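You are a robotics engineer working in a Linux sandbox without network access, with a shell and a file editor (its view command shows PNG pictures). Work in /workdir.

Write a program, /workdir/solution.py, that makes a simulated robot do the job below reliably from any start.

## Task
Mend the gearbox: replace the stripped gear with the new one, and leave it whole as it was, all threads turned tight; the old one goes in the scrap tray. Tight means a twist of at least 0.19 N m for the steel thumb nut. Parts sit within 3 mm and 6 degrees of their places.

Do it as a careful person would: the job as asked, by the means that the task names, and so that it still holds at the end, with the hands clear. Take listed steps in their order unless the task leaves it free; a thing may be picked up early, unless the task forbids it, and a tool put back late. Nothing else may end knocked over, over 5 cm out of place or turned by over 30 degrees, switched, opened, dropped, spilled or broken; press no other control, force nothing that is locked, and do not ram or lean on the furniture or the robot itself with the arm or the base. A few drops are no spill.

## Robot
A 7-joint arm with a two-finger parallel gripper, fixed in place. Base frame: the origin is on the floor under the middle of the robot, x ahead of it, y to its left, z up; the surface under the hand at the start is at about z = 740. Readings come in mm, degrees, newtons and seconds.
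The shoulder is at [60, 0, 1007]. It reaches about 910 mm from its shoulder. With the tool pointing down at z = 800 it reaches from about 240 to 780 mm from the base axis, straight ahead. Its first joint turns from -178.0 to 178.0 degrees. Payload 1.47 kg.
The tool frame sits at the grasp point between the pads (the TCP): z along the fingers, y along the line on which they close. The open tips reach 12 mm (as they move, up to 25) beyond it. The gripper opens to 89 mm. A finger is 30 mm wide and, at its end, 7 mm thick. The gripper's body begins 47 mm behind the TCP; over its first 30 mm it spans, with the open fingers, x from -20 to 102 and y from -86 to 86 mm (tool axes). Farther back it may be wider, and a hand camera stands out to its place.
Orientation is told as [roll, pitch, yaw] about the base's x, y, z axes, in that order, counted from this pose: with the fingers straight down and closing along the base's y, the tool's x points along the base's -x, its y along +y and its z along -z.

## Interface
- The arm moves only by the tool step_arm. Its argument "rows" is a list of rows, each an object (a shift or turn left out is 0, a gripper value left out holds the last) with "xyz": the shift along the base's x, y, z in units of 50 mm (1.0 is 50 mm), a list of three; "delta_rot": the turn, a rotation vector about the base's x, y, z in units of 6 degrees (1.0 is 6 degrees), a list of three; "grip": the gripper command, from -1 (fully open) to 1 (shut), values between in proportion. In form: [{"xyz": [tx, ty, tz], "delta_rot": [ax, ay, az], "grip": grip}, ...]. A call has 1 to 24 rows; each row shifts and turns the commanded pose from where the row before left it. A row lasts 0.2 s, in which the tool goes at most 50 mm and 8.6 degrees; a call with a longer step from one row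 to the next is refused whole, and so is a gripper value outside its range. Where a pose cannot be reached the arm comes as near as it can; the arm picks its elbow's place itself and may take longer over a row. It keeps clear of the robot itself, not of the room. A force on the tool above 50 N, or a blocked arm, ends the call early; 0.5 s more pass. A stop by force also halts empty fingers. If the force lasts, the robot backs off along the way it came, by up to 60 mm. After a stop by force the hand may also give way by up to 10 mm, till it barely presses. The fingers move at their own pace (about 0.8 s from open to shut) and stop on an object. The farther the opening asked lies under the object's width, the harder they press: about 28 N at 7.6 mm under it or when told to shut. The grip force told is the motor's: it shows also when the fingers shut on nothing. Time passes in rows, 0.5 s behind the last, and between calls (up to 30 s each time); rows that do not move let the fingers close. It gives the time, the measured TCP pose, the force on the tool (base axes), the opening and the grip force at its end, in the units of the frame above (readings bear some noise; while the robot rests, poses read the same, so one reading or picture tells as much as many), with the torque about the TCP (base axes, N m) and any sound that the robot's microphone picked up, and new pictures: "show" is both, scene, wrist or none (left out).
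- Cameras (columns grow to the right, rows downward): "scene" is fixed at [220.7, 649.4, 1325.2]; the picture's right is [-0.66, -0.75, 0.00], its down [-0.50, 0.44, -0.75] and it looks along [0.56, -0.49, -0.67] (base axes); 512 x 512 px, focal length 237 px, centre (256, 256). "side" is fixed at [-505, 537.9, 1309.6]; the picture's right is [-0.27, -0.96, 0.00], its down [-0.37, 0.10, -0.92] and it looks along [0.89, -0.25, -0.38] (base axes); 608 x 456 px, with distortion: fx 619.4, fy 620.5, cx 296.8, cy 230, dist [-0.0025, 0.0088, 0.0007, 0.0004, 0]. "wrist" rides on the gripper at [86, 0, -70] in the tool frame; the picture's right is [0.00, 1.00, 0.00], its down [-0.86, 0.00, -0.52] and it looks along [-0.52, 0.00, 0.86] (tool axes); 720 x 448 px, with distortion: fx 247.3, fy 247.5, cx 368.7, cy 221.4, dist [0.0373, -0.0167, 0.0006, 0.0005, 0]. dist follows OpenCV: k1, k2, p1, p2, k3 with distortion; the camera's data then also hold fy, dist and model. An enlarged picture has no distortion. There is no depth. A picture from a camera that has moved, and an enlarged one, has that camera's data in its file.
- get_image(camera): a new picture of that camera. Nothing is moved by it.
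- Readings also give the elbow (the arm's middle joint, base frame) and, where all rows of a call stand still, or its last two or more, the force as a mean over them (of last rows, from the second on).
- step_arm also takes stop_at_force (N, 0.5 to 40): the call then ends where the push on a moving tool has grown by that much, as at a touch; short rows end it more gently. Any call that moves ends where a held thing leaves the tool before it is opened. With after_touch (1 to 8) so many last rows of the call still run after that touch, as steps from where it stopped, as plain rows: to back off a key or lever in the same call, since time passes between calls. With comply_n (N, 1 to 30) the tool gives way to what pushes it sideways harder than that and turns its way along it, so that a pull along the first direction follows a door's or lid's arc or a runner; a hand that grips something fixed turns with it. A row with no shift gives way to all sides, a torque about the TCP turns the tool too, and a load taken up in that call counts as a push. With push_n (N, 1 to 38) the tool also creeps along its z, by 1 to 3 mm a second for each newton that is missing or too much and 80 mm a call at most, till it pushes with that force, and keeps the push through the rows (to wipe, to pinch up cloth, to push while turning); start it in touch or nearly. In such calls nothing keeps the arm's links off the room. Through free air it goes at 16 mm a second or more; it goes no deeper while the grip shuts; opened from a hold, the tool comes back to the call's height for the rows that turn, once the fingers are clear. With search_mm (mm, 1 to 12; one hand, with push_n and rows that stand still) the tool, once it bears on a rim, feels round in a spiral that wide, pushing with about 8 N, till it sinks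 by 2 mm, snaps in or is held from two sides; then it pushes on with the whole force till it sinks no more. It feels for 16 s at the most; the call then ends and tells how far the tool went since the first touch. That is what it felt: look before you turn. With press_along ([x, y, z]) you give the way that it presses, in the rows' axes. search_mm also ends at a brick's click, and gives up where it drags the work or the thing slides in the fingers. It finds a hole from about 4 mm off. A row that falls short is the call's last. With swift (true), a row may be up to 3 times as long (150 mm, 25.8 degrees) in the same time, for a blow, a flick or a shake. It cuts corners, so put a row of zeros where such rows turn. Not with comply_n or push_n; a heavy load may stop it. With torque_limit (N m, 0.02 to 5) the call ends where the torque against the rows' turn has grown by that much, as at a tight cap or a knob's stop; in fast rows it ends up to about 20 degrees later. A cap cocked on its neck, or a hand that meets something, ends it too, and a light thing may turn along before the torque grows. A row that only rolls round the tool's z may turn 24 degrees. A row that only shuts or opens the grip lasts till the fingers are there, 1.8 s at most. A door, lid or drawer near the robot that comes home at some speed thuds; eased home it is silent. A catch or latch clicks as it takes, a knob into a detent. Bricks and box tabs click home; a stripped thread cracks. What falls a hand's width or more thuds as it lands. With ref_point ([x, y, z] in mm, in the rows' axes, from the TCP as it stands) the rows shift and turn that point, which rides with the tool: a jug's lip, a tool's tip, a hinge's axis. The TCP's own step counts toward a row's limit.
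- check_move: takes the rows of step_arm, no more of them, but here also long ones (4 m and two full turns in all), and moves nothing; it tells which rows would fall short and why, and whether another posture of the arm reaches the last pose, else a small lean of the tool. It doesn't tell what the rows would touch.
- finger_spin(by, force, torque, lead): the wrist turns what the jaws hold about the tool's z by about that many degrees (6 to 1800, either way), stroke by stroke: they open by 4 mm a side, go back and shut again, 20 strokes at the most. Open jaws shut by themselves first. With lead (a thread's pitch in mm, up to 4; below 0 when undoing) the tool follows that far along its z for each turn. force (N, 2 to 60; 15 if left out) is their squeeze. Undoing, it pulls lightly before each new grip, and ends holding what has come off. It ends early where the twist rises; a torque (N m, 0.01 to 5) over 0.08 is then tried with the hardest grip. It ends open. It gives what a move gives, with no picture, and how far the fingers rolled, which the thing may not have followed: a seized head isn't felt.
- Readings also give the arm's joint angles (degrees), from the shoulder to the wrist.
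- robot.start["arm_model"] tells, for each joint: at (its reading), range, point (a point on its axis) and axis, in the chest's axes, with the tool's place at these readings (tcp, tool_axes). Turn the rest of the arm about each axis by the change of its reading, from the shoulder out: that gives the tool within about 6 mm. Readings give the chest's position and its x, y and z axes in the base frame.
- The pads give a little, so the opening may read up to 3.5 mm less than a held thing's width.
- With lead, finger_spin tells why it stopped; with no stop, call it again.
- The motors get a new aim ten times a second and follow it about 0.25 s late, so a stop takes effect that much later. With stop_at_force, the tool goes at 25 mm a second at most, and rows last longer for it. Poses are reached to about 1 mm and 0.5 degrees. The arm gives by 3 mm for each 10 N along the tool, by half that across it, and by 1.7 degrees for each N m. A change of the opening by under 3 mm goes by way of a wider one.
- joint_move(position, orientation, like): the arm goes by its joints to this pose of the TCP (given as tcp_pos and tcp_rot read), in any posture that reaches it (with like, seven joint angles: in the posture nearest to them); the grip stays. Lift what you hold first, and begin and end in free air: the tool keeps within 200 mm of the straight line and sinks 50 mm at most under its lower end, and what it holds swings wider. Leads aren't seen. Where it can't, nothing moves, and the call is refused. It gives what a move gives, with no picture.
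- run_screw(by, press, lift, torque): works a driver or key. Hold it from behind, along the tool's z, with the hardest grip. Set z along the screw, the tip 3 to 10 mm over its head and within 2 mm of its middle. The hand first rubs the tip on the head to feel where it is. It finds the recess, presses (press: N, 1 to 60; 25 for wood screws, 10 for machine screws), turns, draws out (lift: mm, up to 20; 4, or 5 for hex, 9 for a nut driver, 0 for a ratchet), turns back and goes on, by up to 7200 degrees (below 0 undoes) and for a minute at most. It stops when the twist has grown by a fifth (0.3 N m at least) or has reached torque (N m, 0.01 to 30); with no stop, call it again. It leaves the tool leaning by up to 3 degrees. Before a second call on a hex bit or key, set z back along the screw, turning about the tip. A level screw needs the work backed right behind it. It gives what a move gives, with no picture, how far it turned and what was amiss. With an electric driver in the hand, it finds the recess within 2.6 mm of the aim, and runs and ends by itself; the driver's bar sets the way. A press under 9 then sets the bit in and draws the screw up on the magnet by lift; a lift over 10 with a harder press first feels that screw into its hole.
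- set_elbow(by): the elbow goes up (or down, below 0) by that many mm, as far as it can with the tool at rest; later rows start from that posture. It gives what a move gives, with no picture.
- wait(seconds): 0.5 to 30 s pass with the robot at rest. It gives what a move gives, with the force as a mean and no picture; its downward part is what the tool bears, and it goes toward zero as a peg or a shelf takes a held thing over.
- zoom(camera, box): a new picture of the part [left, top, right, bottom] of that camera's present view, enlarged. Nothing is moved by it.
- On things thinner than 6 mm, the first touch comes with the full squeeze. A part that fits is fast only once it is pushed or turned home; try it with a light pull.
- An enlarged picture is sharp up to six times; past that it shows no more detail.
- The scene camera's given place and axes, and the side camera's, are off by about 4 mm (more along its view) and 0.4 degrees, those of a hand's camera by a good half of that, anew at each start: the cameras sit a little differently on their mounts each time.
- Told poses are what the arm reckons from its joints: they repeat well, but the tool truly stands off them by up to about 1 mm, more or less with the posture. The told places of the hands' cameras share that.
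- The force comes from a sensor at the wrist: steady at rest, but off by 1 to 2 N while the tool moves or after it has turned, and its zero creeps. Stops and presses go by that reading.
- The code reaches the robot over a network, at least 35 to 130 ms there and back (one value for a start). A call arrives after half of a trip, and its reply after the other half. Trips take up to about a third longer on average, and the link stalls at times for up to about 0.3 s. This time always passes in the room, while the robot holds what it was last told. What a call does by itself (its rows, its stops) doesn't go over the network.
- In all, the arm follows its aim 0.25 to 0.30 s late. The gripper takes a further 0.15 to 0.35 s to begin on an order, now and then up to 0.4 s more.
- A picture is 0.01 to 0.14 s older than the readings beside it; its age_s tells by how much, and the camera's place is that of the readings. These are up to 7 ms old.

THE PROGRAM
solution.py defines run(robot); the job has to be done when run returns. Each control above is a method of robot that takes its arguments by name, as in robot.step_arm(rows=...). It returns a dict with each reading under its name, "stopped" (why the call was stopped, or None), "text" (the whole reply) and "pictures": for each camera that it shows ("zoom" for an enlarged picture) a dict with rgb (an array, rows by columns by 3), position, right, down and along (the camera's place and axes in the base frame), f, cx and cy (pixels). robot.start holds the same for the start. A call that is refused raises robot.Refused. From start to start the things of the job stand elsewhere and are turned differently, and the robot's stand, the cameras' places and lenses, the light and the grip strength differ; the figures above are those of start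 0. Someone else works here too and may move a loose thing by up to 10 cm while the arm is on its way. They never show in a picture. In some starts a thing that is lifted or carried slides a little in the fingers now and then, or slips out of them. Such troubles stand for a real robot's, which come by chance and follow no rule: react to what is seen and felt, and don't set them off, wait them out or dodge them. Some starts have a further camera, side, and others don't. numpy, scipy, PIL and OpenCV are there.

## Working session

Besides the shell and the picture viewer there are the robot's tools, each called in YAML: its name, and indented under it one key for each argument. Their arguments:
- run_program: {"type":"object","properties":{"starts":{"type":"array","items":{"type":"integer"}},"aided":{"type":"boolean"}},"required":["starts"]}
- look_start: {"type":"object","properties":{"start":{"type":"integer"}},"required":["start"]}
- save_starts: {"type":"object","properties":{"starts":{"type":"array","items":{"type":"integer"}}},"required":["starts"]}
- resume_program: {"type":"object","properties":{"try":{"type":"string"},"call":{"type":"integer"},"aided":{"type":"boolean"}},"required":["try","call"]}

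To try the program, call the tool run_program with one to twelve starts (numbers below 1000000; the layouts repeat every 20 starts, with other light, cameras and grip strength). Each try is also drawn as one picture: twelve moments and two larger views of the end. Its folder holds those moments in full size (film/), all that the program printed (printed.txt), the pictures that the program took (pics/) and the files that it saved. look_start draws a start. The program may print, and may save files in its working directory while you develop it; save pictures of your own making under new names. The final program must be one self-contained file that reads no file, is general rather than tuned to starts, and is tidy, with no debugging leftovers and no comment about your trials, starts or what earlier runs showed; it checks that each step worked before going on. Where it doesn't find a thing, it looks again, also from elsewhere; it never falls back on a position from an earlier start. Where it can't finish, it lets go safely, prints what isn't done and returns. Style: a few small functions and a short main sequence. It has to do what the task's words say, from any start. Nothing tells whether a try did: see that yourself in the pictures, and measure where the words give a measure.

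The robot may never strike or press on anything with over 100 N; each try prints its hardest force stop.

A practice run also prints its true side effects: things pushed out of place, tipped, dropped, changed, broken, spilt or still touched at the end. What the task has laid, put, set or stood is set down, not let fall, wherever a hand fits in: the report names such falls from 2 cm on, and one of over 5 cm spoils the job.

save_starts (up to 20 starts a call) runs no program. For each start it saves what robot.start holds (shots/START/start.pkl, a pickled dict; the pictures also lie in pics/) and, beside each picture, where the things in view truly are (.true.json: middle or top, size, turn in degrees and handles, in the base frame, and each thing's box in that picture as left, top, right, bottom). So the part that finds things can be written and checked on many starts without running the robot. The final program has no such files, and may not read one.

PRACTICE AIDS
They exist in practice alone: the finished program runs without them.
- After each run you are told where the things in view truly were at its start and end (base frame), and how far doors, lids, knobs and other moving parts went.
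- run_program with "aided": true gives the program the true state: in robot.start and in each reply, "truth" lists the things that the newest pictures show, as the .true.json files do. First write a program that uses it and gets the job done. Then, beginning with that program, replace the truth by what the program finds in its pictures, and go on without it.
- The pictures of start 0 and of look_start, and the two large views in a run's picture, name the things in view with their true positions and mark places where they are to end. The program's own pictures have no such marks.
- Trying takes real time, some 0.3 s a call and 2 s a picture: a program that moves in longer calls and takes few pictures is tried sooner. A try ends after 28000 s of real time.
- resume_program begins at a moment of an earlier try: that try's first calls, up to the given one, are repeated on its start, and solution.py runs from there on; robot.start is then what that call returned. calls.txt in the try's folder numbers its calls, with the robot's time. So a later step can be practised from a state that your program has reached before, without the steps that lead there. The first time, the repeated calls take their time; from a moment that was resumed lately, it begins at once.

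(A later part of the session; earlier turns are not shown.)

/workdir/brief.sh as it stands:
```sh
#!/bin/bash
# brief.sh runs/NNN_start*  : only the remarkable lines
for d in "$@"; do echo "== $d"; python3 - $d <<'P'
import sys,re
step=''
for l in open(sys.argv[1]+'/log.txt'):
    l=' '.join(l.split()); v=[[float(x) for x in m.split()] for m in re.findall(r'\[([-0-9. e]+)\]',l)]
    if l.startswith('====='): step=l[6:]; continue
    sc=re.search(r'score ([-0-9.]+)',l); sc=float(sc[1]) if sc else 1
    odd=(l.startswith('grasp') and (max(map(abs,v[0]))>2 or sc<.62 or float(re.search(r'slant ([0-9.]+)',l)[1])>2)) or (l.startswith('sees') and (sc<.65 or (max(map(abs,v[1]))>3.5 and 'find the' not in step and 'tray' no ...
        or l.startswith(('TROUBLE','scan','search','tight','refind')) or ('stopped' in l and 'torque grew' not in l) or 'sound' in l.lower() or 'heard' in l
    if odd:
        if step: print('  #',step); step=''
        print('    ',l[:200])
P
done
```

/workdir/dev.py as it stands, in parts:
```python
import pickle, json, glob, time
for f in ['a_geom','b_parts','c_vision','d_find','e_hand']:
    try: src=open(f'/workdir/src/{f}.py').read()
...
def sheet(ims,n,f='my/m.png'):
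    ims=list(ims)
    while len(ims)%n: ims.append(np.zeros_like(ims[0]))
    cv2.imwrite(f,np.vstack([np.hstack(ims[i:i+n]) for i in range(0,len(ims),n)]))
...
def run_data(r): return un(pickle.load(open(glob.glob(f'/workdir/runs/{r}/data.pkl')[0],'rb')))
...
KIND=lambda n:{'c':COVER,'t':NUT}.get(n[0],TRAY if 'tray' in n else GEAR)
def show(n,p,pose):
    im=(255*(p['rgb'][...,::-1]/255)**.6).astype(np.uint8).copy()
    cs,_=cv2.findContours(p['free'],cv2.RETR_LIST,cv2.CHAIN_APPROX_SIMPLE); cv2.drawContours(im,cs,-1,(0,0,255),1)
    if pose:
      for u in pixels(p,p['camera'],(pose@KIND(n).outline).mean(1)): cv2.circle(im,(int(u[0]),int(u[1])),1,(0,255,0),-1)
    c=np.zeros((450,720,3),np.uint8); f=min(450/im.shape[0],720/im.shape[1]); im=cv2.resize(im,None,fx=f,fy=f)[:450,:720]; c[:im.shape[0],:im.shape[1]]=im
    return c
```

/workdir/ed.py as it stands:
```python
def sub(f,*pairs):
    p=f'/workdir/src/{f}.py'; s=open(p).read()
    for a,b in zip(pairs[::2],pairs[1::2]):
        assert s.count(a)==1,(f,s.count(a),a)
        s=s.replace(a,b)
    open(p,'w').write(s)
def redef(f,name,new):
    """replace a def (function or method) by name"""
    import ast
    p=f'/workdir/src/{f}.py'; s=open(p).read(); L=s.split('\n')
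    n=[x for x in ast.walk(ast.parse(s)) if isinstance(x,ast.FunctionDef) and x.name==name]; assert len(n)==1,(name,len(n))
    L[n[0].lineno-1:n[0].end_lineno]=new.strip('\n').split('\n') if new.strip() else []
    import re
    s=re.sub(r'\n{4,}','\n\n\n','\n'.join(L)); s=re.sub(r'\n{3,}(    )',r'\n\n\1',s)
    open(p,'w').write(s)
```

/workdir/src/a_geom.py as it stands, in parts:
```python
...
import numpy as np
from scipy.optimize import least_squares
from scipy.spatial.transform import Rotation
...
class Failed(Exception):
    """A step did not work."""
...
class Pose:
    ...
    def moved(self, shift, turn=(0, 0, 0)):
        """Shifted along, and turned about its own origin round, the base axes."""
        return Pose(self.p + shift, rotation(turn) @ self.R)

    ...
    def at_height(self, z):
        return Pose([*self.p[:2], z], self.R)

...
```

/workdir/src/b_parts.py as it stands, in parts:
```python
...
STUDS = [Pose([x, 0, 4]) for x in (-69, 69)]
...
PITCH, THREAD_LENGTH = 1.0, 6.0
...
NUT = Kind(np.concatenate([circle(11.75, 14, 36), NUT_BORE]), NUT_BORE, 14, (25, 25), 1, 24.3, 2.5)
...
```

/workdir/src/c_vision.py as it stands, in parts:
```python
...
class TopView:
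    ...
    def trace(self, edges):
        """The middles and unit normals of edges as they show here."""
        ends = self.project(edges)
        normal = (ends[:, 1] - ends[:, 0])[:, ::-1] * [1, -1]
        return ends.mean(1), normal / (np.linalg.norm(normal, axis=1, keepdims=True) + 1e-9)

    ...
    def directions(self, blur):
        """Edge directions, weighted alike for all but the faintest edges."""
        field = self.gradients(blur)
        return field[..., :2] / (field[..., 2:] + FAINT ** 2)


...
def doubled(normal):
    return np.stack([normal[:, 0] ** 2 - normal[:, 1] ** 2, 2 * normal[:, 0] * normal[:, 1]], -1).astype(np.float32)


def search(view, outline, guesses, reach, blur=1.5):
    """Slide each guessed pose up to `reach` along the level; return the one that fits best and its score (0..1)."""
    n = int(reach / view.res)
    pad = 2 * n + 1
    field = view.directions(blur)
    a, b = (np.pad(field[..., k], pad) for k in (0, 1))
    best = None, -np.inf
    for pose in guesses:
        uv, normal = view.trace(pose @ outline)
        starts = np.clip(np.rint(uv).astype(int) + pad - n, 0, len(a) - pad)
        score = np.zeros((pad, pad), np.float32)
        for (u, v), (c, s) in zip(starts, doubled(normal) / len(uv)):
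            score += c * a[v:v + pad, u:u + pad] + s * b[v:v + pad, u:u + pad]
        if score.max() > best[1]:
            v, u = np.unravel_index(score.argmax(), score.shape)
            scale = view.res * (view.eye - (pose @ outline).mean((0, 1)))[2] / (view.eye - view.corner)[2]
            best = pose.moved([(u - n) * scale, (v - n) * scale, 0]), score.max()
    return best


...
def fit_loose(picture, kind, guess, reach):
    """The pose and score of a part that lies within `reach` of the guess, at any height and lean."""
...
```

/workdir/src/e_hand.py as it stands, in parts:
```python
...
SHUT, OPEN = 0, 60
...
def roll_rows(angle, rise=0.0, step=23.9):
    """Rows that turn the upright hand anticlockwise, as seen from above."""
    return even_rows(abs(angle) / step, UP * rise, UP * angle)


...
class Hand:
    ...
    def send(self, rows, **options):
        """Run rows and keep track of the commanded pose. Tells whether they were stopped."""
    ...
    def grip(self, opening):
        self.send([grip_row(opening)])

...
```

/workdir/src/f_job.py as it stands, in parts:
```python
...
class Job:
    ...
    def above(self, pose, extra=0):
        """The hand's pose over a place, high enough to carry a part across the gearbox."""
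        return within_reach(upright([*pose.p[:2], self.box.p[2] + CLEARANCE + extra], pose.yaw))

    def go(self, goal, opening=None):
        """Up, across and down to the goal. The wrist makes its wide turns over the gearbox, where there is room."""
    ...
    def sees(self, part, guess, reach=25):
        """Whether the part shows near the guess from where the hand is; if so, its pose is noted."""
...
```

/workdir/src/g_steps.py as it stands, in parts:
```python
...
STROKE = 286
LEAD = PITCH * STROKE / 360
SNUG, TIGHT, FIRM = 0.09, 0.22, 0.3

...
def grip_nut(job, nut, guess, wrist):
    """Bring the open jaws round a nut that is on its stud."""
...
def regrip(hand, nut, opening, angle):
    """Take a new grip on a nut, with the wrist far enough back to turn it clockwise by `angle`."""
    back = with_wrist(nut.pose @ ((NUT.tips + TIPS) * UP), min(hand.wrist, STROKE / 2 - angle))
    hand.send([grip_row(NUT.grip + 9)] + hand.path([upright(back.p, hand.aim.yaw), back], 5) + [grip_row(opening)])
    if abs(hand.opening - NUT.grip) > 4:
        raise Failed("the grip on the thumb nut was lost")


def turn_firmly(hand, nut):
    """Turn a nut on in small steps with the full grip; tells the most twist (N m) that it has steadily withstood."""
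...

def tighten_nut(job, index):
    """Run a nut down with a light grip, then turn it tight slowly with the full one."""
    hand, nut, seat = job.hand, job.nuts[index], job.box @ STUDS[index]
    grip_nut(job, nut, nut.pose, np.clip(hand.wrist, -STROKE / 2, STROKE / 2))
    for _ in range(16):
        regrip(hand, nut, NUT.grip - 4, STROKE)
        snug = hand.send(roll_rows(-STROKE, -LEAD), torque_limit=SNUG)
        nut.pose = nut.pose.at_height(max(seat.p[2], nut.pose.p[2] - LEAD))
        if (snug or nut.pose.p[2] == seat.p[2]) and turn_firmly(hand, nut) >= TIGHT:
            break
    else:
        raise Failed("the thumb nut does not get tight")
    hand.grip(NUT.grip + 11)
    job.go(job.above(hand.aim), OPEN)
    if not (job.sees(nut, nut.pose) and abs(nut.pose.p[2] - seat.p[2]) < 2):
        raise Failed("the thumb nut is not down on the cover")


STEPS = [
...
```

run_program:
  starts: [5,8,10,11,12,13,14,15,16,17,18,19]

```text
start 5: the program ran to its end; ended at 540 s after 274 calls; force stops 0; side effects: none; picture: runs/012_start5/film.png
truly, at the start (base frame, mm): gearbox housing middle [412.0, 373.0, 784.0], turned -50.0 degrees; brass pinion middle [379.0, 403.0, 796.0], turned -50.0 degrees; large gear middle [429.0, 344.0, 796.0], turned -50.0 degrees; new gear middle [590.0, 308.0, 759.0], turned -11.0 degrees; gear cover middle [408.0, 370.0, 815.0], turned -50.0 degrees; steel thumb nut middle [363.0, 422.0, 817.0], turned -50.0 degrees; steel thumb nut middle [452.0, 317.0, 817.0], turned -50.0 degrees; stripped gear middle [401.0, 379.0, 796.0], turned -50.0 degrees; scrap top [430.0, 549.0, 755.0], turned -8.0 degrees
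truly, at the end (base frame, mm): gearbox housing middle [411.0, 372.0, 784.0], turned -49.0 degrees; brass pinion middle [378.0, 402.0, 796.0], turned -50.0 degrees; large gear middle [428.0, 343.0, 796.0], turned -49.0 degrees; new gear middle [399.0, 377.0, 796.0], turned 96.0 degrees; gear cover middle [407.0, 368.0, 815.0], turned -50.0 degrees; steel thumb nut middle [362.0, 420.0, 817.0], turned 102.0 degrees; steel thumb nut middle [452.0, 316.0, 817.0], turned -121.0 degrees; stripped gear middle [432.0, 549.0, 763.0], turned -98.0 degrees; scrap top [430.0, 549.0, 755.0], turned -8.0 degrees; brown work mat middle [449.0, 393.0, 745.0], turned -37.0 degrees; scrap tray middle [430.0, 549.0, 765.0], turned -8.0 degrees; gearbox leaflet middle [641.0, 639.0, 873.0], turned -34.0 degrees
The gearbox is mended.

start 8: the program ran to its end; ended at 522 s after 247 calls; force stops 0; side effects: none; picture: runs/012_start8/film.png
truly, at the start (base frame, mm): gearbox housing middle [416.0, 411.0, 784.0], turned -34.0 degrees; brass pinion middle [376.0, 431.0, 796.0], turned -34.0 degrees; large gear middle [440.0, 388.0, 796.0], turned -34.0 degrees; new gear middle [614.0, 276.0, 759.0], turned 9.0 degrees; gear cover middle [412.0, 406.0, 815.0], turned -34.0 degrees; steel thumb nut middle [355.0, 445.0, 817.0], turned -34.0 degrees; steel thumb nut middle [470.0, 368.0, 817.0], turned -34.0 degrees; stripped gear middle [403.0, 414.0, 796.0], turned -34.0 degrees; scrap top [392.0, 604.0, 754.0], turned 133.0 degrees; brown work mat middle [396.0, 424.0, 745.0], turned -43.0 degrees; scrap tray middle [393.0, 606.0, 763.0], turned 133.0 degrees
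truly, at the end (base frame, mm): gearbox housing middle [415.0, 410.0, 784.0], turned -35.0 degrees; brass pinion middle [375.0, 430.0, 796.0], turned -35.0 degrees; large gear middle [439.0, 387.0, 796.0], turned -35.0 degrees; new gear middle [402.0, 412.0, 796.0], turned -52.0 degrees; gear cover middle [411.0, 406.0, 815.0], turned -35.0 degrees; steel thumb nut middle [355.0, 444.0, 817.0], turned 35.0 degrees; steel thumb nut middle [468.0, 366.0, 817.0], turned -63.0 degrees; stripped gear middle [397.0, 614.0, 760.0], turned -22.0 degrees; scrap top [393.0, 606.0, 753.0], turned 134.0 degrees; brown work mat middle [396.0, 424.0, 745.0], turned -43.0 degrees; scrap tray middle [395.0, 607.0, 763.0], turned 134.0 degrees; gearbox leaflet middle [693.0, 594.0, 873.0], turned -34.0 degrees
take off the second nut: a move was cut short
The thumb nut has slipped out of the fingers.
The gearbox is mended.

start 10: the program ran to its end; ended at 600 s after 303 calls; force stops 0; side effects: none; picture: runs/012_start10/film.png
truly, at the start (base frame, mm): gearbox housing middle [454.0, 283.0, 784.0], turned -35.0 degrees; brass pinion middle [415.0, 304.0, 796.0], turned -35.0 degrees; large gear middle [478.0, 259.0, 796.0], turned -35.0 degrees; new gear middle [713.0, 199.0, 759.0], turned 48.0 degrees; gear cover middle [451.0, 279.0, 815.0], turned -35.0 degrees; steel thumb nut middle [394.0, 318.0, 817.0], turned -35.0 degrees; steel thumb nut middle [507.0, 239.0, 817.0], turned -35.0 degrees; stripped gear middle [442.0, 286.0, 796.0], turned -35.0 degrees; scrap top [385.0, 469.0, 755.0], turned -48.0 degrees; brown work mat middle [482.0, 280.0, 745.0], turned -48.0 degrees
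truly, at the end (base frame, mm): gearbox housing middle [453.0, 282.0, 784.0], turned -35.0 degrees; brass pinion middle [413.0, 302.0, 796.0], turned -35.0 degrees; large gear middle [476.0, 258.0, 796.0], turned -35.0 degrees; new gear middle [440.0, 284.0, 796.0], turned -17.0 degrees; gear cover middle [449.0, 278.0, 815.0], turned -35.0 degrees; steel thumb nut middle [393.0, 317.0, 817.0], turned 128.0 degrees; steel thumb nut middle [506.0, 238.0, 817.0], turned -76.0 degrees; stripped gear middle [386.0, 472.0, 763.0], turned -8.0 degrees; scrap top [386.0, 470.0, 755.0], turned -48.0 degrees; brown work mat middle [482.0, 281.0, 745.0], turned -48.0 degrees; scrap tray middle [386.0, 470.0, 765.0], turned -48.0 degrees; gearbox leaflet middle [718.0, 466.0, 873.0], turned -32.0 degrees
The gearbox is mended.

start 11: the program ran to its end; ended at 531 s after 261 calls; force stops 0; side effects: none; picture: runs/012_start11/film.png
truly, at the start (base frame, mm): gearbox housing middle [460.0, 298.0, 784.0], turned -43.0 degrees; brass pinion middle [424.0, 323.0, 796.0], turned -43.0 degrees; large gear middle [480.0, 271.0, 796.0], turned -43.0 degrees; new gear middle [618.0, 293.0, 759.0], turned 55.0 degrees; gear cover middle [456.0, 293.0, 815.0], turned -43.0 degrees; steel thumb nut middle [406.0, 340.0, 817.0], turned -43.0 degrees; steel thumb nut middle [507.0, 246.0, 817.0], turned -43.0 degrees; stripped gear middle [449.0, 302.0, 796.0], turned -43.0 degrees; scrap top [356.0, 457.0, 755.0], turned -43.0 degrees; brown work mat middle [468.0, 276.0, 745.0], turned -43.0 degrees; scrap tray middle [356.0, 457.0, 765.0], turned -43.0 degrees
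truly, at the end (base frame, mm): gearbox housing middle [459.0, 297.0, 784.0], turned -43.0 degrees; brass pinion middle [423.0, 322.0, 796.0], turned -43.0 degrees; large gear middle [480.0, 270.0, 796.0], turned -43.0 degrees; new gear middle [447.0, 300.0, 796.0], turned 11.0 degrees; gear cover middle [455.0, 293.0, 815.0], turned -43.0 degrees; steel thumb nut middle [405.0, 339.0, 817.0], turned 126.0 degrees; steel thumb nut middle [506.0, 246.0, 817.0], turned -73.0 degrees; stripped gear middle [357.0, 459.0, 763.0], turned -25.0 degrees; scrap top [357.0, 457.0, 755.0], turned -43.0 degrees; brown work mat middle [468.0, 277.0, 745.0], turned -43.0 degrees; scrap tray middle [357.0, 457.0, 765.0], turned -43.0 degrees; gearbox leaflet middle [638.0, 574.0, 873.0], turned -60.0 degrees
The gearbox is mended.

start 12: the program ran to its end; ended at 530 s after 262 calls; force stops 0; side effects: none; picture: runs/012_start12/film.png
truly, at the start (base frame, mm): gearbox housing middle [502.0, 312.0, 784.0], turned -11.0 degrees; brass pinion middle [458.0, 315.0, 796.0], turned -11.0 degrees; large gear middle [533.0, 299.0, 796.0], turned -11.0 degrees; new gear middle [656.0, 110.0, 759.0], turned 130.0 degrees; gear cover middle [501.0, 306.0, 815.0], turned -11.0 degrees; steel thumb nut middle [433.0, 320.0, 817.0], turned -11.0 degrees; steel thumb nut middle [569.0, 292.0, 817.0], turned -11.0 degrees; stripped gear middle [490.0, 309.0, 796.0], turned -11.0 degrees; scrap top [408.0, 458.0, 755.0], turned -43.0 degrees; brown work mat middle [520.0, 277.0, 745.0], turned -43.0 degrees
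truly, at the end (base frame, mm): gearbox housing middle [503.0, 313.0, 784.0], turned -12.0 degrees; brass pinion middle [458.0, 316.0, 796.0], turned -12.0 degrees; large gear middle [534.0, 300.0, 796.0], turned -12.0 degrees; new gear middle [490.0, 309.0, 796.0], turned 60.0 degrees; gear cover middle [501.0, 307.0, 815.0], turned -11.0 degrees; steel thumb nut middle [434.0, 321.0, 817.0], turned 131.0 degrees; steel thumb nut middle [569.0, 293.0, 817.0], turned -87.0 degrees; stripped gear middle [408.0, 459.0, 763.0], turned 6.0 degrees; scrap top [408.0, 459.0, 755.0], turned -43.0 degrees; brown work mat middle [520.0, 278.0, 745.0], turned -43.0 degrees; scrap tray middle [408.0, 459.0, 765.0], turned -43.0 degrees; gearbox leaflet middle [800.0, 515.0, 873.0], turned -60.0 degrees
The gearbox is mended.

start 13: the program ran to its end; ended at 520 s after 263 calls; force stops 0; side effects: none; picture: runs/012_start13/film.png
truly, at the start (base frame, mm): gearbox housing middle [451.0, 347.0, 784.0], turned -64.0 degrees; brass pinion middle [427.0, 384.0, 796.0], turned -64.0 degrees; large gear middle [460.0, 315.0, 796.0], turned -64.0 degrees; new gear middle [600.0, 278.0, 759.0], turned -124.0 degrees; gear cover middle [446.0, 344.0, 815.0], turned -64.0 degrees; steel thumb nut middle [416.0, 407.0, 817.0], turned -64.0 degrees; steel thumb nut middle [476.0, 282.0, 817.0], turned -64.0 degrees; stripped gear middle [442.0, 355.0, 796.0], turned -64.0 degrees; scrap top [544.0, 476.0, 752.0], turned 17.0 degrees; brown work mat middle [475.0, 336.0, 745.0], turned -45.0 degrees; scrap tray middle [545.0, 477.0, 762.0], turned 17.0 degrees
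truly, at the end (base frame, mm): gearbox housing middle [451.0, 347.0, 784.0], turned -65.0 degrees; brass pinion middle [427.0, 384.0, 796.0], turned -65.0 degrees; large gear middle [459.0, 314.0, 796.0], turned -65.0 degrees; new gear middle [441.0, 355.0, 796.0], turned -11.0 degrees; gear cover middle [446.0, 344.0, 815.0], turned -65.0 degrees; steel thumb nut middle [417.0, 407.0, 817.0], turned 101.0 degrees; steel thumb nut middle [475.0, 282.0, 817.0], turned -100.0 degrees; stripped gear middle [549.0, 478.0, 760.0], turned 114.0 degrees; scrap top [545.0, 477.0, 752.0], turned 18.0 degrees; brown work mat middle [475.0, 337.0, 745.0], turned -45.0 degrees; scrap tray middle [546.0, 478.0, 762.0], turned 18.0 degrees; gearbox leaflet middle [693.0, 618.0, 873.0], turned -54.0 degrees
The gearbox is mended.

start 14: the program ran to its end; ended at 489 s after 231 calls; force stops 0; side effects: none; picture: runs/012_start14/film.png
truly, at the start (base frame, mm): gearbox housing middle [465.0, 309.0, 784.0], turned -31.0 degrees; brass pinion middle [424.0, 327.0, 796.0], turned -31.0 degrees; large gear middle [490.0, 287.0, 796.0], turned -31.0 degrees; new gear middle [633.0, 183.0, 759.0], turned -143.0 degrees; gear cover middle [462.0, 304.0, 815.0], turned -31.0 degrees; steel thumb nut middle [403.0, 340.0, 817.0], turned -31.0 degrees; steel thumb nut middle [521.0, 268.0, 817.0], turned -31.0 degrees; stripped gear middle [452.0, 311.0, 796.0], turned -31.0 degrees; scrap top [422.0, 498.0, 755.0], turned -51.0 degrees; brown work mat middle [509.0, 304.0, 745.0], turned -51.0 degrees
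truly, at the end (base frame, mm): gearbox housing middle [465.0, 308.0, 784.0], turned -32.0 degrees; brass pinion middle [425.0, 326.0, 796.0], turned -32.0 degrees; large gear middle [490.0, 285.0, 796.0], turned -32.0 degrees; new gear middle [452.0, 309.0, 796.0], turned 148.0 degrees; gear cover middle [461.0, 303.0, 815.0], turned -32.0 degrees; steel thumb nut middle [403.0, 340.0, 817.0], turned 127.0 degrees; steel thumb nut middle [520.0, 266.0, 817.0], turned -81.0 degrees; stripped gear middle [423.0, 499.0, 763.0], turned -7.0 degrees; scrap top [423.0, 498.0, 755.0], turned -51.0 degrees; brown work mat middle [509.0, 304.0, 745.0], turned -51.0 degrees; scrap tray middle [423.0, 498.0, 765.0], turned -51.0 degrees; gearbox leaflet middle [716.0, 527.0, 873.0], turned -45.0 degrees
The gearbox is mended.

start 15: the program ran to its end; ended at 538 s after 273 calls; force stops 0; side effects: none; picture: runs/012_start15/film.png
truly, at the start (base frame, mm): gearbox housing middle [461.0, 283.0, 784.0], turned -41.0 degrees; brass pinion middle [424.0, 307.0, 796.0], turned -41.0 degrees; large gear middle [482.0, 257.0, 796.0], turned -41.0 degrees; new gear middle [569.0, 184.0, 759.0], turned -145.0 degrees; gear cover middle [458.0, 278.0, 815.0], turned -41.0 degrees; steel thumb nut middle [406.0, 324.0, 817.0], turned -41.0 degrees; steel thumb nut middle [510.0, 233.0, 817.0], turned -41.0 degrees; stripped gear middle [450.0, 287.0, 796.0], turned -41.0 degrees; scrap top [330.0, 400.0, 755.0], turned -147.0 degrees; scrap tray middle [330.0, 400.0, 765.0], turned -147.0 degrees; brown work mat middle [452.0, 299.0, 745.0], turned -36.0 degrees; red t-shirt middle [276.0, 766.0, 779.0], its own corners (two of the hem, then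 the upper outer ends) [[337.0, 742.0, 745.0], [268.0, 745.0, 745.0], [209.0, 851.0, 745.0], [288.0, 812.0, 745.0]], the middle of its top edge [278.0, 791.0, 823.0], 17% lying open; white basket middle [255.0, 771.0, 770.0], turned -45.0 degrees
truly, at the end (base frame, mm): gearbox housing middle [459.0, 282.0, 784.0], turned -42.0 degrees; brass pinion middle [423.0, 307.0, 796.0], turned -42.0 degrees; large gear middle [480.0, 255.0, 796.0], turned -42.0 degrees; new gear middle [446.0, 285.0, 796.0], turned 138.0 degrees; gear cover middle [455.0, 278.0, 815.0], turned -42.0 degrees; steel thumb nut middle [404.0, 324.0, 817.0], turned 134.0 degrees; steel thumb nut middle [506.0, 231.0, 817.0], turned -71.0 degrees; stripped gear middle [329.0, 402.0, 763.0], turned -24.0 degrees; scrap top [330.0, 401.0, 755.0], turned -147.0 degrees; brown work mat middle [452.0, 299.0, 745.0], turned -36.0 degrees; scrap tray middle [330.0, 401.0, 765.0], turned -147.0 degrees; gearbox leaflet middle [681.0, 559.0, 873.0], turned -57.0 degrees
The gearbox is mended.

start 16: the program ran to its end; ended at 546 s after 274 calls; force stops 0; side effects: none; picture: runs/012_start16/film.png
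truly, at the start (base frame, mm): gearbox housing middle [462.0, 248.0, 784.0], turned -40.0 degrees; brass pinion middle [425.0, 271.0, 796.0], turned -40.0 degrees; large gear middle [484.0, 222.0, 796.0], turned -40.0 degrees; new gear middle [462.0, 407.0, 759.0], turned -159.0 degrees; gear cover middle [458.0, 243.0, 815.0], turned -40.0 degrees; steel thumb nut middle [405.0, 287.0, 817.0], turned -40.0 degrees; steel thumb nut middle [511.0, 199.0, 817.0], turned -40.0 degrees; stripped gear middle [450.0, 251.0, 796.0], turned -40.0 degrees; scrap top [347.0, 449.0, 755.0], turned -44.0 degrees; brown work mat middle [455.0, 266.0, 745.0], turned -44.0 degrees; scrap tray middle [347.0, 449.0, 765.0], turned -44.0 degrees
truly, at the end (base frame, mm): gearbox housing middle [461.0, 247.0, 784.0], turned -40.0 degrees; brass pinion middle [423.0, 271.0, 796.0], turned -40.0 degrees; large gear middle [482.0, 221.0, 796.0], turned -40.0 degrees; new gear middle [448.0, 250.0, 796.0], turned 86.0 degrees; gear cover middle [457.0, 243.0, 815.0], turned -40.0 degrees; steel thumb nut middle [404.0, 287.0, 817.0], turned 118.0 degrees; steel thumb nut middle [510.0, 198.0, 817.0], turned -91.0 degrees; stripped gear middle [346.0, 451.0, 763.0], turned -8.0 degrees; scrap top [347.0, 450.0, 755.0], turned -44.0 degrees; brown work mat middle [455.0, 267.0, 745.0], turned -44.0 degrees; scrap tray middle [347.0, 450.0, 765.0], turned -44.0 degrees; gearbox leaflet middle [793.0, 436.0, 873.0], turned -65.0 degrees
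The gearbox is mended.

start 17: the program ran to its end; ended at 1022 s after 727 calls; force stops 0; side effects: none; picture: runs/012_start17/film.png
truly, at the start (base frame, mm): gearbox housing middle [355.0, 327.0, 784.0], turned -82.0 degrees; brass pinion middle [343.0, 370.0, 796.0], turned -82.0 degrees; large gear middle [353.0, 294.0, 796.0], turned -82.0 degrees; new gear middle [476.0, 250.0, 759.0], turned 29.0 degrees; gear cover middle [349.0, 327.0, 815.0], turned -82.0 degrees; steel thumb nut middle [340.0, 395.0, 817.0], turned -82.0 degrees; steel thumb nut middle [358.0, 258.0, 817.0], turned -82.0 degrees; stripped gear middle [348.0, 338.0, 796.0], turned -82.0 degrees; scrap top [245.0, 479.0, 755.0], turned -37.0 degrees; brown work mat middle [377.0, 313.0, 745.0], turned -37.0 degrees; scrap tray middle [245.0, 479.0, 765.0], turned -37.0 degrees
truly, at the end (base frame, mm): gearbox housing middle [353.0, 327.0, 784.0], turned -83.0 degrees; brass pinion middle [342.0, 370.0, 796.0], turned -83.0 degrees; large gear middle [351.0, 293.0, 796.0], turned -83.0 degrees; new gear middle [346.0, 338.0, 796.0], turned 133.0 degrees; gear cover middle [347.0, 326.0, 815.0], turned -83.0 degrees; steel thumb nut middle [338.0, 394.0, 817.0], turned 119.0 degrees; steel thumb nut middle [356.0, 258.0, 817.0], turned -100.0 degrees; stripped gear middle [246.0, 481.0, 763.0], turned -69.0 degrees; scrap top [245.0, 480.0, 755.0], turned -37.0 degrees; brown work mat middle [377.0, 313.0, 745.0], turned -37.0 degrees; scrap tray middle [245.0, 480.0, 765.0], turned -37.0 degrees; gearbox leaflet middle [612.0, 541.0, 873.0], turned -52.0 degrees
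The gearbox is mended.

start 18: the program ran to its end; ended at 499 s after 235 calls; force stops 0; side effects: none; picture: runs/012_start18/film.png
truly, at the start (base frame, mm): gearbox housing middle [444.0, 272.0, 784.0], turned -51.0 degrees; brass pinion middle [411.0, 302.0, 796.0], turned -51.0 degrees; large gear middle [460.0, 243.0, 796.0], turned -51.0 degrees; new gear middle [624.0, 226.0, 759.0], turned 19.0 degrees; gear cover middle [439.0, 268.0, 815.0], turned -51.0 degrees; steel thumb nut middle [395.0, 322.0, 817.0], turned -51.0 degrees; steel thumb nut middle [483.0, 215.0, 817.0], turned -51.0 degrees; stripped gear middle [433.0, 278.0, 796.0], turned -51.0 degrees; scrap top [279.0, 422.0, 755.0], turned -35.0 degrees; scrap tray middle [279.0, 422.0, 765.0], turned -35.0 degrees; brown work mat middle [417.0, 260.0, 745.0], turned -35.0 degrees; red t-shirt middle [241.0, 731.0, 779.0], its own corners (two of the hem, then the upper outer ends) [[302.0, 707.0, 745.0], [233.0, 709.0, 745.0], [174.0, 815.0, 745.0], [252.0, 777.0, 745.0]], the middle of its top edge [243.0, 755.0, 823.0], 17% lying open
truly, at the end (base frame, mm): gearbox housing middle [444.0, 272.0, 784.0], turned -50.0 degrees; brass pinion middle [411.0, 302.0, 796.0], turned -50.0 degrees; large gear middle [460.0, 243.0, 796.0], turned -50.0 degrees; gear cover middle [439.0, 269.0, 815.0], turned -50.0 degrees; steel thumb nut middle [395.0, 321.0, 817.0], turned 139.0 degrees; steel thumb nut middle [483.0, 215.0, 817.0], turned -81.0 degrees; stripped gear middle [279.0, 422.0, 763.0], turned -24.0 degrees; scrap top [280.0, 422.0, 755.0], turned -35.0 degrees; brown work mat middle [418.0, 260.0, 745.0], turned -35.0 degrees; scrap tray middle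 [280.0, 422.0, 765.0], turned -35.0 degrees; gearbox leaflet middle [574.0, 535.0, 873.0], turned -44.0 degrees
The gearbox is mended.

start 19: the program ran to its end; ended at 519 s after 264 calls; force stops 0; side effects: none; picture: runs/012_start19/film.png
truly, at the start (base frame, mm): gearbox housing middle [475.0, 315.0, 784.0], turned -40.0 degrees; brass pinion middle [437.0, 338.0, 796.0], turned -40.0 degrees; large gear middle [496.0, 289.0, 796.0], turned -40.0 degrees; new gear middle [632.0, 197.0, 759.0], turned -46.0 degrees; gear cover middle [471.0, 310.0, 815.0], turned -40.0 degrees; steel thumb nut middle [418.0, 354.0, 817.0], turned -40.0 degrees; steel thumb nut middle [524.0, 266.0, 817.0], turned -40.0 degrees; stripped gear middle [463.0, 318.0, 796.0], turned -40.0 degrees; scrap top [326.0, 435.0, 755.0], turned -41.0 degrees; brown work mat middle [445.0, 260.0, 745.0], turned -41.0 degrees
truly, at the end (base frame, mm): gearbox housing middle [474.0, 314.0, 784.0], turned -41.0 degrees; brass pinion middle [437.0, 338.0, 796.0], turned -41.0 degrees; large gear middle [495.0, 288.0, 796.0], turned -41.0 degrees; new gear middle [462.0, 317.0, 796.0], turned -111.0 degrees; gear cover middle [471.0, 310.0, 815.0], turned -41.0 degrees; steel thumb nut middle [418.0, 354.0, 817.0], turned 135.0 degrees; steel thumb nut middle [523.0, 264.0, 817.0], turned -79.0 degrees; stripped gear middle [326.0, 437.0, 763.0], turned -24.0 degrees; scrap top [326.0, 436.0, 755.0], turned -41.0 degrees; scrap tray middle [326.0, 436.0, 765.0], turned -41.0 degrees; brown work mat middle [445.0, 260.0, 745.0], turned -41.0 degrees; gearbox leaflet middle [682.0, 453.0, 873.0], turned -32.0 degrees
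The gearbox is mended.
```

```bash
cd /workdir; ./brief.sh runs/012_start* | sed 's/, / /g; s/0\././g' | grep -v "# tighten" | awk '/start17/{n=0;f=1} /start18/{f=0} {if(!f || n++<12) print}'
```

```text
== runs/012_start10
     tight .33 [.11 .15 .22 .23 .27 .35 .33]
     tight .1 [.09 .09 .09 .1 .09 .11 .08 .09 .08 .09 .09 .08 .1 .1 .08 .09 .08 .08 .09 .1]
     tight .08 [.07 .07 .07 .08 .06 .08 .09]
     tight .09 [.09 .02 .07 .09 .09 .09 .09 .08 .08 .08 .09 .1 .08 .08 .07 .09 .09 .06 .07 .08]
     tight .07 [.08 .07 .05 .07 .06 .07 .04]
     tight .4 [.09 .1 .09 .14 .17 .19 .2 .22 .29 .29 .4 .41]
== runs/012_start11
     tight .3 [.2 .22 .19 .26 .35 .28 .28 .15 .21 .2 .16 .15 .13 .07 .11 .27 .3 .41]
     tight .32 [.22 .2 .23 .28 .29 .29 .33 .28 .29 .28 .21 .15 .16 .13 .1 .01 .12 .21 .32 .35]
== runs/012_start12
     tight .07 [.03 .04 .01 .06 .07 .05 .09]
     tight .08 [.04 .06 -.01 .09 .08 .06 .09]
     tight .31 [.03 .06 .05 .08 .09 .12 .18 .16 .21 .23 .25 .31 .35]
     tight .32 [.13 .22 .27 .25 .32 .43]
== runs/012_start13
  # lay the stripped gear in the scrap tray after call 94
     sees scrap tray [548.39 479.04 747.22] [-.64 -7.54 -2.78] tilt .71 score .58
     sees stripped gear [548.53 477.94 749.4 ] [-.34 -1.32 -2.65] tilt 7.22 score .89
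     tight .27 [.16 .27 .31 .26 .2 .17 .11 .14 .1 .1 .05 .03 -.09 .04 .15 .24 .21 .23 .16 .14]
     tight .27 [.17 .3 .27 .19 .12 .21 .13 .12 .09 .01 .02 -.01 .02 .12 .18 .22 .21 .19 .17 .16]
== runs/012_start14
     tight .36 [.18 .27 .36 .37]
     tight .3 [.27 .23 .32 .3]
== runs/012_start15
     tight .07 [.01 .04 .04 .08 .07 .07 .05]
     tight .27 [.11 .14 .14 .13 .11 .12 .09 .06 -.03 .14 .17 .19 .2 .34 .27 .23 .17 .21 .16 .15]
     tight .28 [.17 .16 .2 .15 .12 .11 .09 .08 .05 .01 .1 .12 .25 .28 .33 .18 .18 .17 .17 .12]
== runs/012_start16
  # take off the cover after call 80
     grasp cover [ .75 -.11 -6.04] slant 1.09 score .89
  # fit the new gear after call 113
     grasp new gear [-.25 .38 -.23] slant .32 score .61
     tight .04 [.02 .0 .06 .04 -.01 .02 .11]
     tight .28 [.23 .32 .27 .28 .21 .23 .19 .11 .12 .09 .02 -.03 .1 .22 .26 .27 .19 .18 .18 .14]
     tight .27 [.05 .08 .14 .13 .18 .27 .22 .19 .21 .13 .12 .08 .07 .05 -.01 -.02 .0 .14 .28 .27]
== runs/012_start17
     tight .12 [.09 .1 .09 .1 .09 .09 .1 .09 .1 .11 .1 .11 .1 .1 .12 .12 .11 .11 .12 .12]
     tight .12 [.11 .09 .09 .1 .1 .1 .11 .11 .1 .11 .12 .11 .11 .11 .12 .12 .12 .11 .12 .12]
     tight .11 [.08 .08 .08 .09 .08 .09 .1 .1 .09 .08 .11 .1 .11 .1 .1 .11 .11 .1 .11 .11]
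     tight .12 [.1 .09 .1 .09 .08 .1 .1 .1 .11 .11 .11 .11 .1 .11 .1 .11 .12 .12 .12 .1]
     tight .12 [.09 .1 .1 .1 .09 .11 .1 .1 .1 .1 .11 .12 .1 .11 .12 .11 .12 .11 .12 .1]
     tight .11 [.07 .08 .08 .09 .09 .1 .1 .1 .1 .1 .1 .1 .1 .11 .11 .1 .11 .11 .11 .11]
     tight .11 [.09 .09 .08 .09 .09 .09 .1 .1 .1 .11 .1 .1 .1 .1 .11 .1 .11 .1 .1 .11]
     tight .11 [.07 .09 .1 .08 .1 .09 .11 .11 .11 .11 .11 .11 .12 .1 .11 .11 .11 .11 .11 .1]
     tight .12 [.1 .11 .1 .11 .11 .11 .11 .1 .11 .12 .11 .12 .12 .11 .12 .1 .11 .1 .12 .12]
     tight .11 [.08 .08 .09 .09 .09 .09 .08 .1 .09 .11 .11 .09 .1 .09 .1 .1 .08 .11 .1 .11]
     tight .08 [.07 .07 .08 .08 .06 .08 .07]
== runs/012_start18
  # fit the new gear after call 112
     grasp new gear [ .1 -.51 -.18] slant .11 score .6
     tight .36 [.1 .19 .2 .24 .28 .36 .37]
     tight .31 [.2 .26 .31 .27 .37]
== runs/012_start19
  # fit the new gear after call 112
     125 t259 461.5 318.5 821.2 | .0 .4 143.1 F -.1 .0 .5 Mz .0 w 13.1 28 q7 78 push_n=6 search=3 the tool went since the first touch: [-1.2 .8 -17.0] stopped in row 3: it sank and bears again or
     search [-.61 .78 -.2 ]
     tight .28 [.16 .25 .29 .28 .16 .23 .18 .16 .15 .12 .1 .05 -.02 -.04 .11 .18 .28 .25 .26 .19]
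     tight .28 [.1 .16 .24 .33 .28 .2 .19 .18 .16 .11 .05 .03 .02 -.01 .04 .19 .28 .26 .25 .2]
== runs/012_start5
  # fit the new gear after call 112
     125 t265 40.2 378.4 821.5 | .3 -.1 -45.9 F -.2 -.3 .4 Mz .0 w 14.0 25 q7 -74 push_n=6 search=3 the tool went since the first touch: [-.6 -2.0 -17.0] stopped in row 3: it sank and bears again
     search [ .41 -.55 -.3 ]
     tight .05 [.03 .02 .03 .04 .05 .05 .06]
     tight .28 [.13 .19 .22 .16 .16 .16 .09 .07 .04 .01 -.01 .11 .2 .25 .28 .28 .26 .18 .19 .15]
     tight .28 [.13 .17 .21 .23 .28 .32 .27 .18 .19 .16 .11 .11 .06 -.01 .0 .06 .18 .28 .26 .22]
== runs/012_start8
  # take off the second nut after call 51
     73 t184 264.2 456.9 818.7 | -.3 .4 19.2 F -.2 .1 -.3 Mz -.01 w .0 21 q7 -116 stopped in row 7: the held thing left the tool; the commanded pose is now the measured one
     TROUBLE a move was cut short
  # lay the stripped gear in the scrap tray after call 87
     sees scrap tray [395.36 611.92 75.75] [ 3.98 -2.9 .05] tilt 1.4 score .56
     sees stripped gear [394.91 61.89 75.98] [-.43 -.97 -3.08] tilt 12.36 score .9
     tight .32 [.03 -.02 .12 .23 .22 .23 .24 .32 .37]
  # start the second nut after call 184
     sees thumb nut [288.85 437.16 749.03] [ 24.78 -19.54 -1.67] tilt 2.46 score .16
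     scan [(array([303.97 426.25 739.7 ]) .98) (array([30.29 429.93 75.7 ]) .99) (array([295.04 436.23 768.7 ]) .98) (array([288.74 442.53 787.7 ]) .85) (array([284.02 449.35 805.7 
     tight .33 [.16 .2 .19 .2 .29 .2 .12 .17 .12 .12 .1 .1 .05 .06 .17 .28 .33 .33]
```

```bash
cd /workdir && sed -n '/===== start the first/,/===== start the second/p' runs/012_start17/log.txt | grep "torque=\|tight\|=====\|nut \[" | sed 's/; the commanded.*//; s/the torque grew by the amount asked//' | cut -c1-140 | head -50; sed -n '/===== start the second/,$p' runs/012_start17/log.txt | grep -c "torque="; sed -n '/===== take off the first/,/===== take off the sec/p' runs/012_start17/log.txt | grep "w 2[345]" | cut -c1-130 | head -20
```

```text
    ===== start the first nut after call 144
    sees thumb nut [256.07 359.08 750.79] [-0.48 -0.5   0.49] tilt 0.72 score 0.84
    grasp thumb nut [ 0.12 -0.23 -0.01] slant 0.21 score 0.88
    ===== tighten the first nut after call 160
    nut [-1.29 -0.52  0.  ]
166 t343 339.1 392.7 841.8 | -0.5 -0.3 -73.6 F -0.5 -0.3 0.5 Mz 0.04 w 24.8 10 q7 -46 torque=0.09 stopped in row 5: 
    tight 0.12 [0.09, 0.1, 0.09, 0.1, 0.09, 0.09, 0.1, 0.09, 0.1, 0.11, 0.1, 0.11, 0.1, 0.1, 0.12, 0.12, 0.11, 0.11, 0.12, 0.12]
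189 t370 338.7 394.2 841.3 | -0.2 -0.1 -77.8 F -0.3 -0.7 0.3 Mz 0.06 w 24.5 10 q7 -41 torque=0.09 stopped in row 5: 
    tight 0.12 [0.11, 0.09, 0.09, 0.1, 0.1, 0.1, 0.11, 0.11, 0.1, 0.11, 0.12, 0.11, 0.11, 0.11, 0.12, 0.12, 0.12, 0.11, 0.12, 0.12]
212 t397 338.7 394.5 840.0 | -0.1 -0.3 -66.7 F -0.5 0.3 0.3 Mz 0.03 w 24.1 8 q7 -51 torque=0.09 stopped in row 5: 
    tight 0.11 [0.08, 0.08, 0.08, 0.09, 0.08, 0.09, 0.1, 0.1, 0.09, 0.08, 0.11, 0.1, 0.11, 0.1, 0.1, 0.11, 0.11, 0.1, 0.11, 0.11]
235 t424 338.8 394.7 839.7 | 0.0 -0.1 -86.1 F -0.5 0.6 0.4 Mz 0.04 w 23.4 8 q7 -32 torque=0.09 stopped in row 5: 
    tight 0.12 [0.1, 0.09, 0.1, 0.09, 0.08, 0.1, 0.1, 0.1, 0.11, 0.11, 0.11, 0.11, 0.1, 0.11, 0.1, 0.11, 0.12, 0.12, 0.12, 0.1]
258 t450 338.6 394.5 838.8 | 0.2 0.1 -82.7 F 0.3 0.4 0.8 Mz 0.05 w 24.8 11 q7 -36 torque=0.09 stopped in row 5: 
    tight 0.12 [0.09, 0.1, 0.1, 0.1, 0.09, 0.11, 0.1, 0.1, 0.1, 0.1, 0.11, 0.12, 0.1, 0.11, 0.12, 0.11, 0.12, 0.11, 0.12, 0.1]
281 t477 338.7 394.3 837.9 | -0.2 0.1 -70.0 F 0.2 0.3 0.1 Mz 0.03 w 23.4 7 q7 -48 torque=0.09 stopped in row 5: 
    tight 0.11 [0.07, 0.08, 0.08, 0.09, 0.09, 0.1, 0.1, 0.1, 0.1, 0.1, 0.1, 0.1, 0.1, 0.11, 0.11, 0.1, 0.11, 0.11, 0.11, 0.11]
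304 t504 338.7 394.1 836.5 | -0.1 -0.1 -82.9 F 0.3 0.3 0.3 Mz 0.04 w 23.4 8 q7 -35 torque=0.09 stopped in row 5: 
    tight 0.11 [0.09, 0.09, 0.08, 0.09, 0.09, 0.09, 0.1, 0.1, 0.1, 0.11, 0.1, 0.1, 0.1, 0.1, 0.11, 0.1, 0.11, 0.1, 0.1, 0.11]
327 t530 338.6 393.8 836.7 | 0.0 0.1 -79.3 F 0.0 0.1 0.8 Mz 0.09 w 24.8 11 q7 -39 torque=0.09 stopped in row 5: 
    tight 0.11 [0.07, 0.09, 0.1, 0.08, 0.1, 0.09, 0.11, 0.11, 0.11, 0.11, 0.11, 0.11, 0.12, 0.1, 0.11, 0.11, 0.11, 0.11, 0.11, 0.1]
350 t558 338.6 394.3 836.1 | -0.1 0.0 -105.1 F 0.3 0.2 0.5 Mz 0.09 w 23.4 8 q7 -14 torque=0.09 stopped in row 6: 
    tight 0.12 [0.1, 0.11, 0.1, 0.11, 0.11, 0.11, 0.11, 0.1, 0.11, 0.12, 0.11, 0.12, 0.12, 0.11, 0.12, 0.1, 0.11, 0.1, 0.12, 0.12]
373 t584 338.7 394.2 836.6 | -0.2 0.0 -70.8 F -0.4 0.7 0.5 Mz 0.03 w 23.4 7 q7 -47 torque=0.09 stopped in row 5: 
    tight 0.11 [0.08, 0.08, 0.09, 0.09, 0.09, 0.09, 0.08, 0.1, 0.09, 0.11, 0.11, 0.09, 0.1, 0.09, 0.1, 0.1, 0.08, 0.11, 0.1, 0.11]
396 t610 338.8 393.9 836.2 | -0.1 -0.2 -63.5 F 0.3 0.1 0.5 Mz 0.03 w 23.4 8 q7 -53 torque=0.09 stopped in row 4: 
    tight 0.08 [0.07, 0.07, 0.08, 0.08, 0.06, 0.08, 0.07]
406 t624 338.5 393.9 836.9 | 0.1 0.1 -76.5 F -0.3 0.3 0.6 Mz 0.05 w 23.4 8 q7 -41 torque=0.09 stopped in row 5: 
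    tight 0.11 [0.09, 0.06, 0.06, 0.09, 0.09, 0.1, 0.1, 0.11, 0.1, 0.09, 0.1, 0.11, 0.12, 0.1, 0.1, 0.1, 0.11, 0.1, 0.12, 0.1]
429 t651 338.6 394.0 836.3 | 0.0 -0.2 -47.7 F 0.4 0.4 -0.1 Mz -0.02 w 24.1 9 q7 -68 torque=0.09 stopped in row 5: 
    tight 0.32 [0.12, 0.2, 0.24, 0.32, 0.34]
    sees thumb nut [338.83 394.51 809.72] [0.2  0.2  0.42] tilt 0.13 score 0.95
    ===== start the second nut after call 438
12
27 t42 340.4 394.7 837.2 | 0.1 -0.3 17.6 F 0.2 -0.2 -0.4 Mz -0.06 w 24.1 28 q7 -115
29 t50 340.3 394.6 838.4 | 0.1 -0.1 17.6 F -0.6 0.1 -0.6 Mz -0.06 w 23.4 28 q7 -115
31 t57 340.4 394.8 838.9 | 0.1 -0.2 17.6 F -1.6 0.2 -0.7 Mz -0.07 w 24.1 27 q7 -115
33 t65 340.1 394.7 839.6 | 0.2 -0.4 17.5 F -0.4 0.2 -0.5 Mz -0.06 w 24.1 28 q7 -116
35 t73 339.9 394.7 840.0 | 0.0 -0.3 17.6 F -0.8 0.4 -0.3 Mz -0.11 w 24.1 27 q7 -116
37 t80 339.8 394.8 841.1 | 0.1 -0.3 17.8 F -0.5 -0.6 -0.7 Mz -0.1 w 24.1 28 q7 -117
39 t89 339.9 394.7 841.7 | 0.1 -0.1 17.5 F -0.5 0.3 -0.5 Mz -0.07 w 24.1 28 q7 -117
40 t90 339.9 394.7 841.7 | 0.1 -0.1 17.5 F -0.5 -0.1 0.2 Mz -0.01 w 24.1 28 q7 -117 stop_a=4 TOUCH
42 t98 340.5 395.3 843.3 | -0.2 0.1 17.8 F -1.2 -1.5 1.2 Mz -0.01 w 24.1 28 q7 -118
43 t102 340.5 395.1 853.9 | -0.2 0.0 17.7 F 0.1 0.2 -0.4 Mz 0.01 w 24.1 28 q7 -119 stop_a=4
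44 t104 256.1 359.2 813.3 | 0.2 0.0 8.0 F 0.0 0.1 -0.3 Mz 0.02 w 24.1 28 q7 -108
46 t107 256.5 359.1 782.7 | 0.2 0.0 7.9 F 0.1 0.2 0.0 Mz 0.0 w 24.1 28 q7 -102 stop_a=4
47 t109 256.0 359.1 778.2 | 0.2 0.0 8.0 F -0.2 0.0 0.3 Mz -0.01 w 24.1 28 q7 -102 stop_a=4 TOUCH
```

```bash
cd /workdir && cat > /tmp/e.py <<'E'
exec(open('/workdir/ed.py').read())
sub('g_steps','SNUG, TIGHT, FIRM = 0.09, 0.22, 0.3','SNUG, TIGHT, FIRM = 0.17, 0.22, 0.38')
redef('g_steps','tighten_nut','''
def tighten_nut(job, index):
    """Run a nut down with a lighter grip, then turn it tight slowly with the full one."""
    hand, nut, seat = job.hand, job.nuts[index], job.box @ STUDS[index]
    grip_nut(job, nut, nut.pose, np.clip(hand.wrist, -STROKE / 2, STROKE / 2))
    for stroke in range(16):
        regrip(hand, nut, NUT.grip - 6, STROKE)
        snug = hand.send(roll_rows(-STROKE, -LEAD), torque_limit=SNUG)
        nut.pose = nut.pose.at_height(max(seat.p[2], nut.pose.p[2] - PITCH * (hand.wrist + STROKE / 2) / 360))
        if (snug or stroke * LEAD > THREAD_LENGTH) and turn_firmly(hand, nut) >= TIGHT:
            break
    else:
        raise Failed("the thumb nut does not get tight")
    hand.grip(NUT.grip + 11)
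    job.go(job.above(hand.aim), OPEN)
    if not (job.sees(nut, nut.pose) and abs(nut.pose.p[2] - seat.p[2]) < 2):
        raise Failed("the thumb nut is not down on the cover")
''')
redef('c_vision','search','''
def search(view, outline, guesses, reach, blur=1.5):
    """Slide each guessed pose up to `reach` along the level; return the one that fits best and its score (0..1)."""
    n = int(reach / view.res)
    pad = 2 * n + 1
    field = np.pad(np.moveaxis(view.directions(blur), 2, 0), [(0, 0), (pad, pad), (pad, pad)])
    windows = np.moveaxis(sliding_window_view(field, (pad, pad), (1, 2)), 0, 2)
    best = None, -np.inf
    for pose in guesses:
        uv, normal = view.trace(pose @ outline)
        u, v = np.clip(np.rint(uv).astype(int) + pad - n, 0, len(windows) - 1).T
        score = np.tensordot(doubled(normal), windows[v, u]) / len(uv)
        if score.max() > best[1]:
            v, u = np.unravel_index(score.argmax(), score.shape)
            scale = view.res * (view.eye - (pose @ outline).mean((0, 1)))[2] / (view.eye - view.corner)[2]
            best = pose.moved([(u - n) * scale, (v - n) * scale, 0]), score.max()
    return best
''')
sub('a_geom','from scipy.optimize','from numpy.lib.stride_tricks import sliding_window_view\nfrom scipy.optimize')
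E
cp -r src /tmp/src_012; cat > t16.py <<'E'
exec(open('dev.py').read())
ims=[]
for s in (8,13,10):
  for n,p,g,r,pose,sc in run_data(f'012_start{s}')['sees']:
    if 'tray' in n or (s==10):
        t0=time.time(); q,s2=fit_loose(p,KIND(n),g,r); print(s,n,q.p,round(q.tilt,1),round(float(sc),2),round(float(s2),2),round(time.time()-t0,2))
        if 'tray' in n: ims.append(show(n,p,q))
sheet(ims,2)
E
python3 t16.py; python3 /tmp/e.py; python3 t16.py
```

```text
8 scrap tray [395.36 611.92 750.75] 1.4 0.56 0.56 0.32
13 scrap tray [548.39 479.04 747.22] 0.7 0.58 0.58 0.3
10 new gear [713.49 199.6  750.86] 0.1 0.97 0.97 0.24
10 thumb nut [573.95 212.11 750.15] 0.5 0.85 0.85 0.22
10 thumb nut [322.62 365.59 750.23] 0.3 0.95 0.95 0.22
10 cover [450.33 279.03 802.83] 1.4 0.7 0.7 0.25
10 cover [591.33 139.99 750.79] 0.2 0.9 0.9 0.24
10 stripped gear [441.47 285.08 787.28] 0.2 0.85 0.85 0.23
10 scrap tray [385.52 468.77 748.96] 0.5 0.85 0.85 0.28
10 stripped gear [385.86 470.14 753.83] 0.2 0.87 0.87 0.23
10 new gear [712.79 199.45 750.37] 0.1 0.96 0.96 0.23
10 new gear [440.89 285.79 787.05] 0.1 0.93 0.93 0.23
10 cover [591.85 140.28 750.98] 0.3 0.91 0.91 0.25
10 cover [450.3  279.85 802.79] 1.5 0.74 0.74 0.25
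10 thumb nut [573.61 212.33 750.01] 0.4 0.87 0.87 0.22
10 thumb nut [506.75 237.83 809.68] 0.0 0.96 0.96 0.22
10 thumb nut [323.02 365.4  750.37] 0.5 0.85 0.85 0.22
10 thumb nut [393.   317.33 809.83] 0.5 0.91 0.91 0.22
8 scrap tray [395.36 611.92 750.75] 1.4 0.56 0.56 0.35
13 scrap tray [548.39 479.04 747.22] 0.7 0.58 0.58 0.32
10 new gear [713.49 199.6  750.86] 0.1 0.97 0.97 0.29
10 thumb nut [573.95 212.11 750.15] 0.5 0.85 0.85 0.21
10 thumb nut [322.62 365.59 750.23] 0.3 0.95 0.95 0.2
10 cover [450.33 279.03 802.83] 1.4 0.7 0.7 0.25
10 cover [591.33 139.99 750.79] 0.2 0.9 0.9 0.24
10 stripped gear [441.47 285.08 787.28] 0.2 0.85 0.85 0.28
10 scrap tray [385.52 468.77 748.96] 0.5 0.85 0.85 0.31
10 stripped gear [385.86 470.14 753.83] 0.2 0.87 0.87 0.25
10 new gear [712.79 199.45 750.37] 0.1 0.96 0.96 0.25
10 new gear [440.89 285.79 787.05] 0.1 0.93 0.93 0.24
10 cover [591.85 140.28 750.98] 0.3 0.91 0.91 0.18
10 cover [450.3  279.85 802.79] 1.5 0.74 0.74 0.17
10 thumb nut [573.61 212.33 750.01] 0.4 0.87 0.87 0.2
10 thumb nut [506.75 237.83 809.68] 0.0 0.96 0.96 0.2
10 thumb nut [323.02 365.4  750.37] 0.5 0.85 0.85 0.21
10 thumb nut [393.   317.33 809.83] 0.5 0.91 0.91 0.2
```

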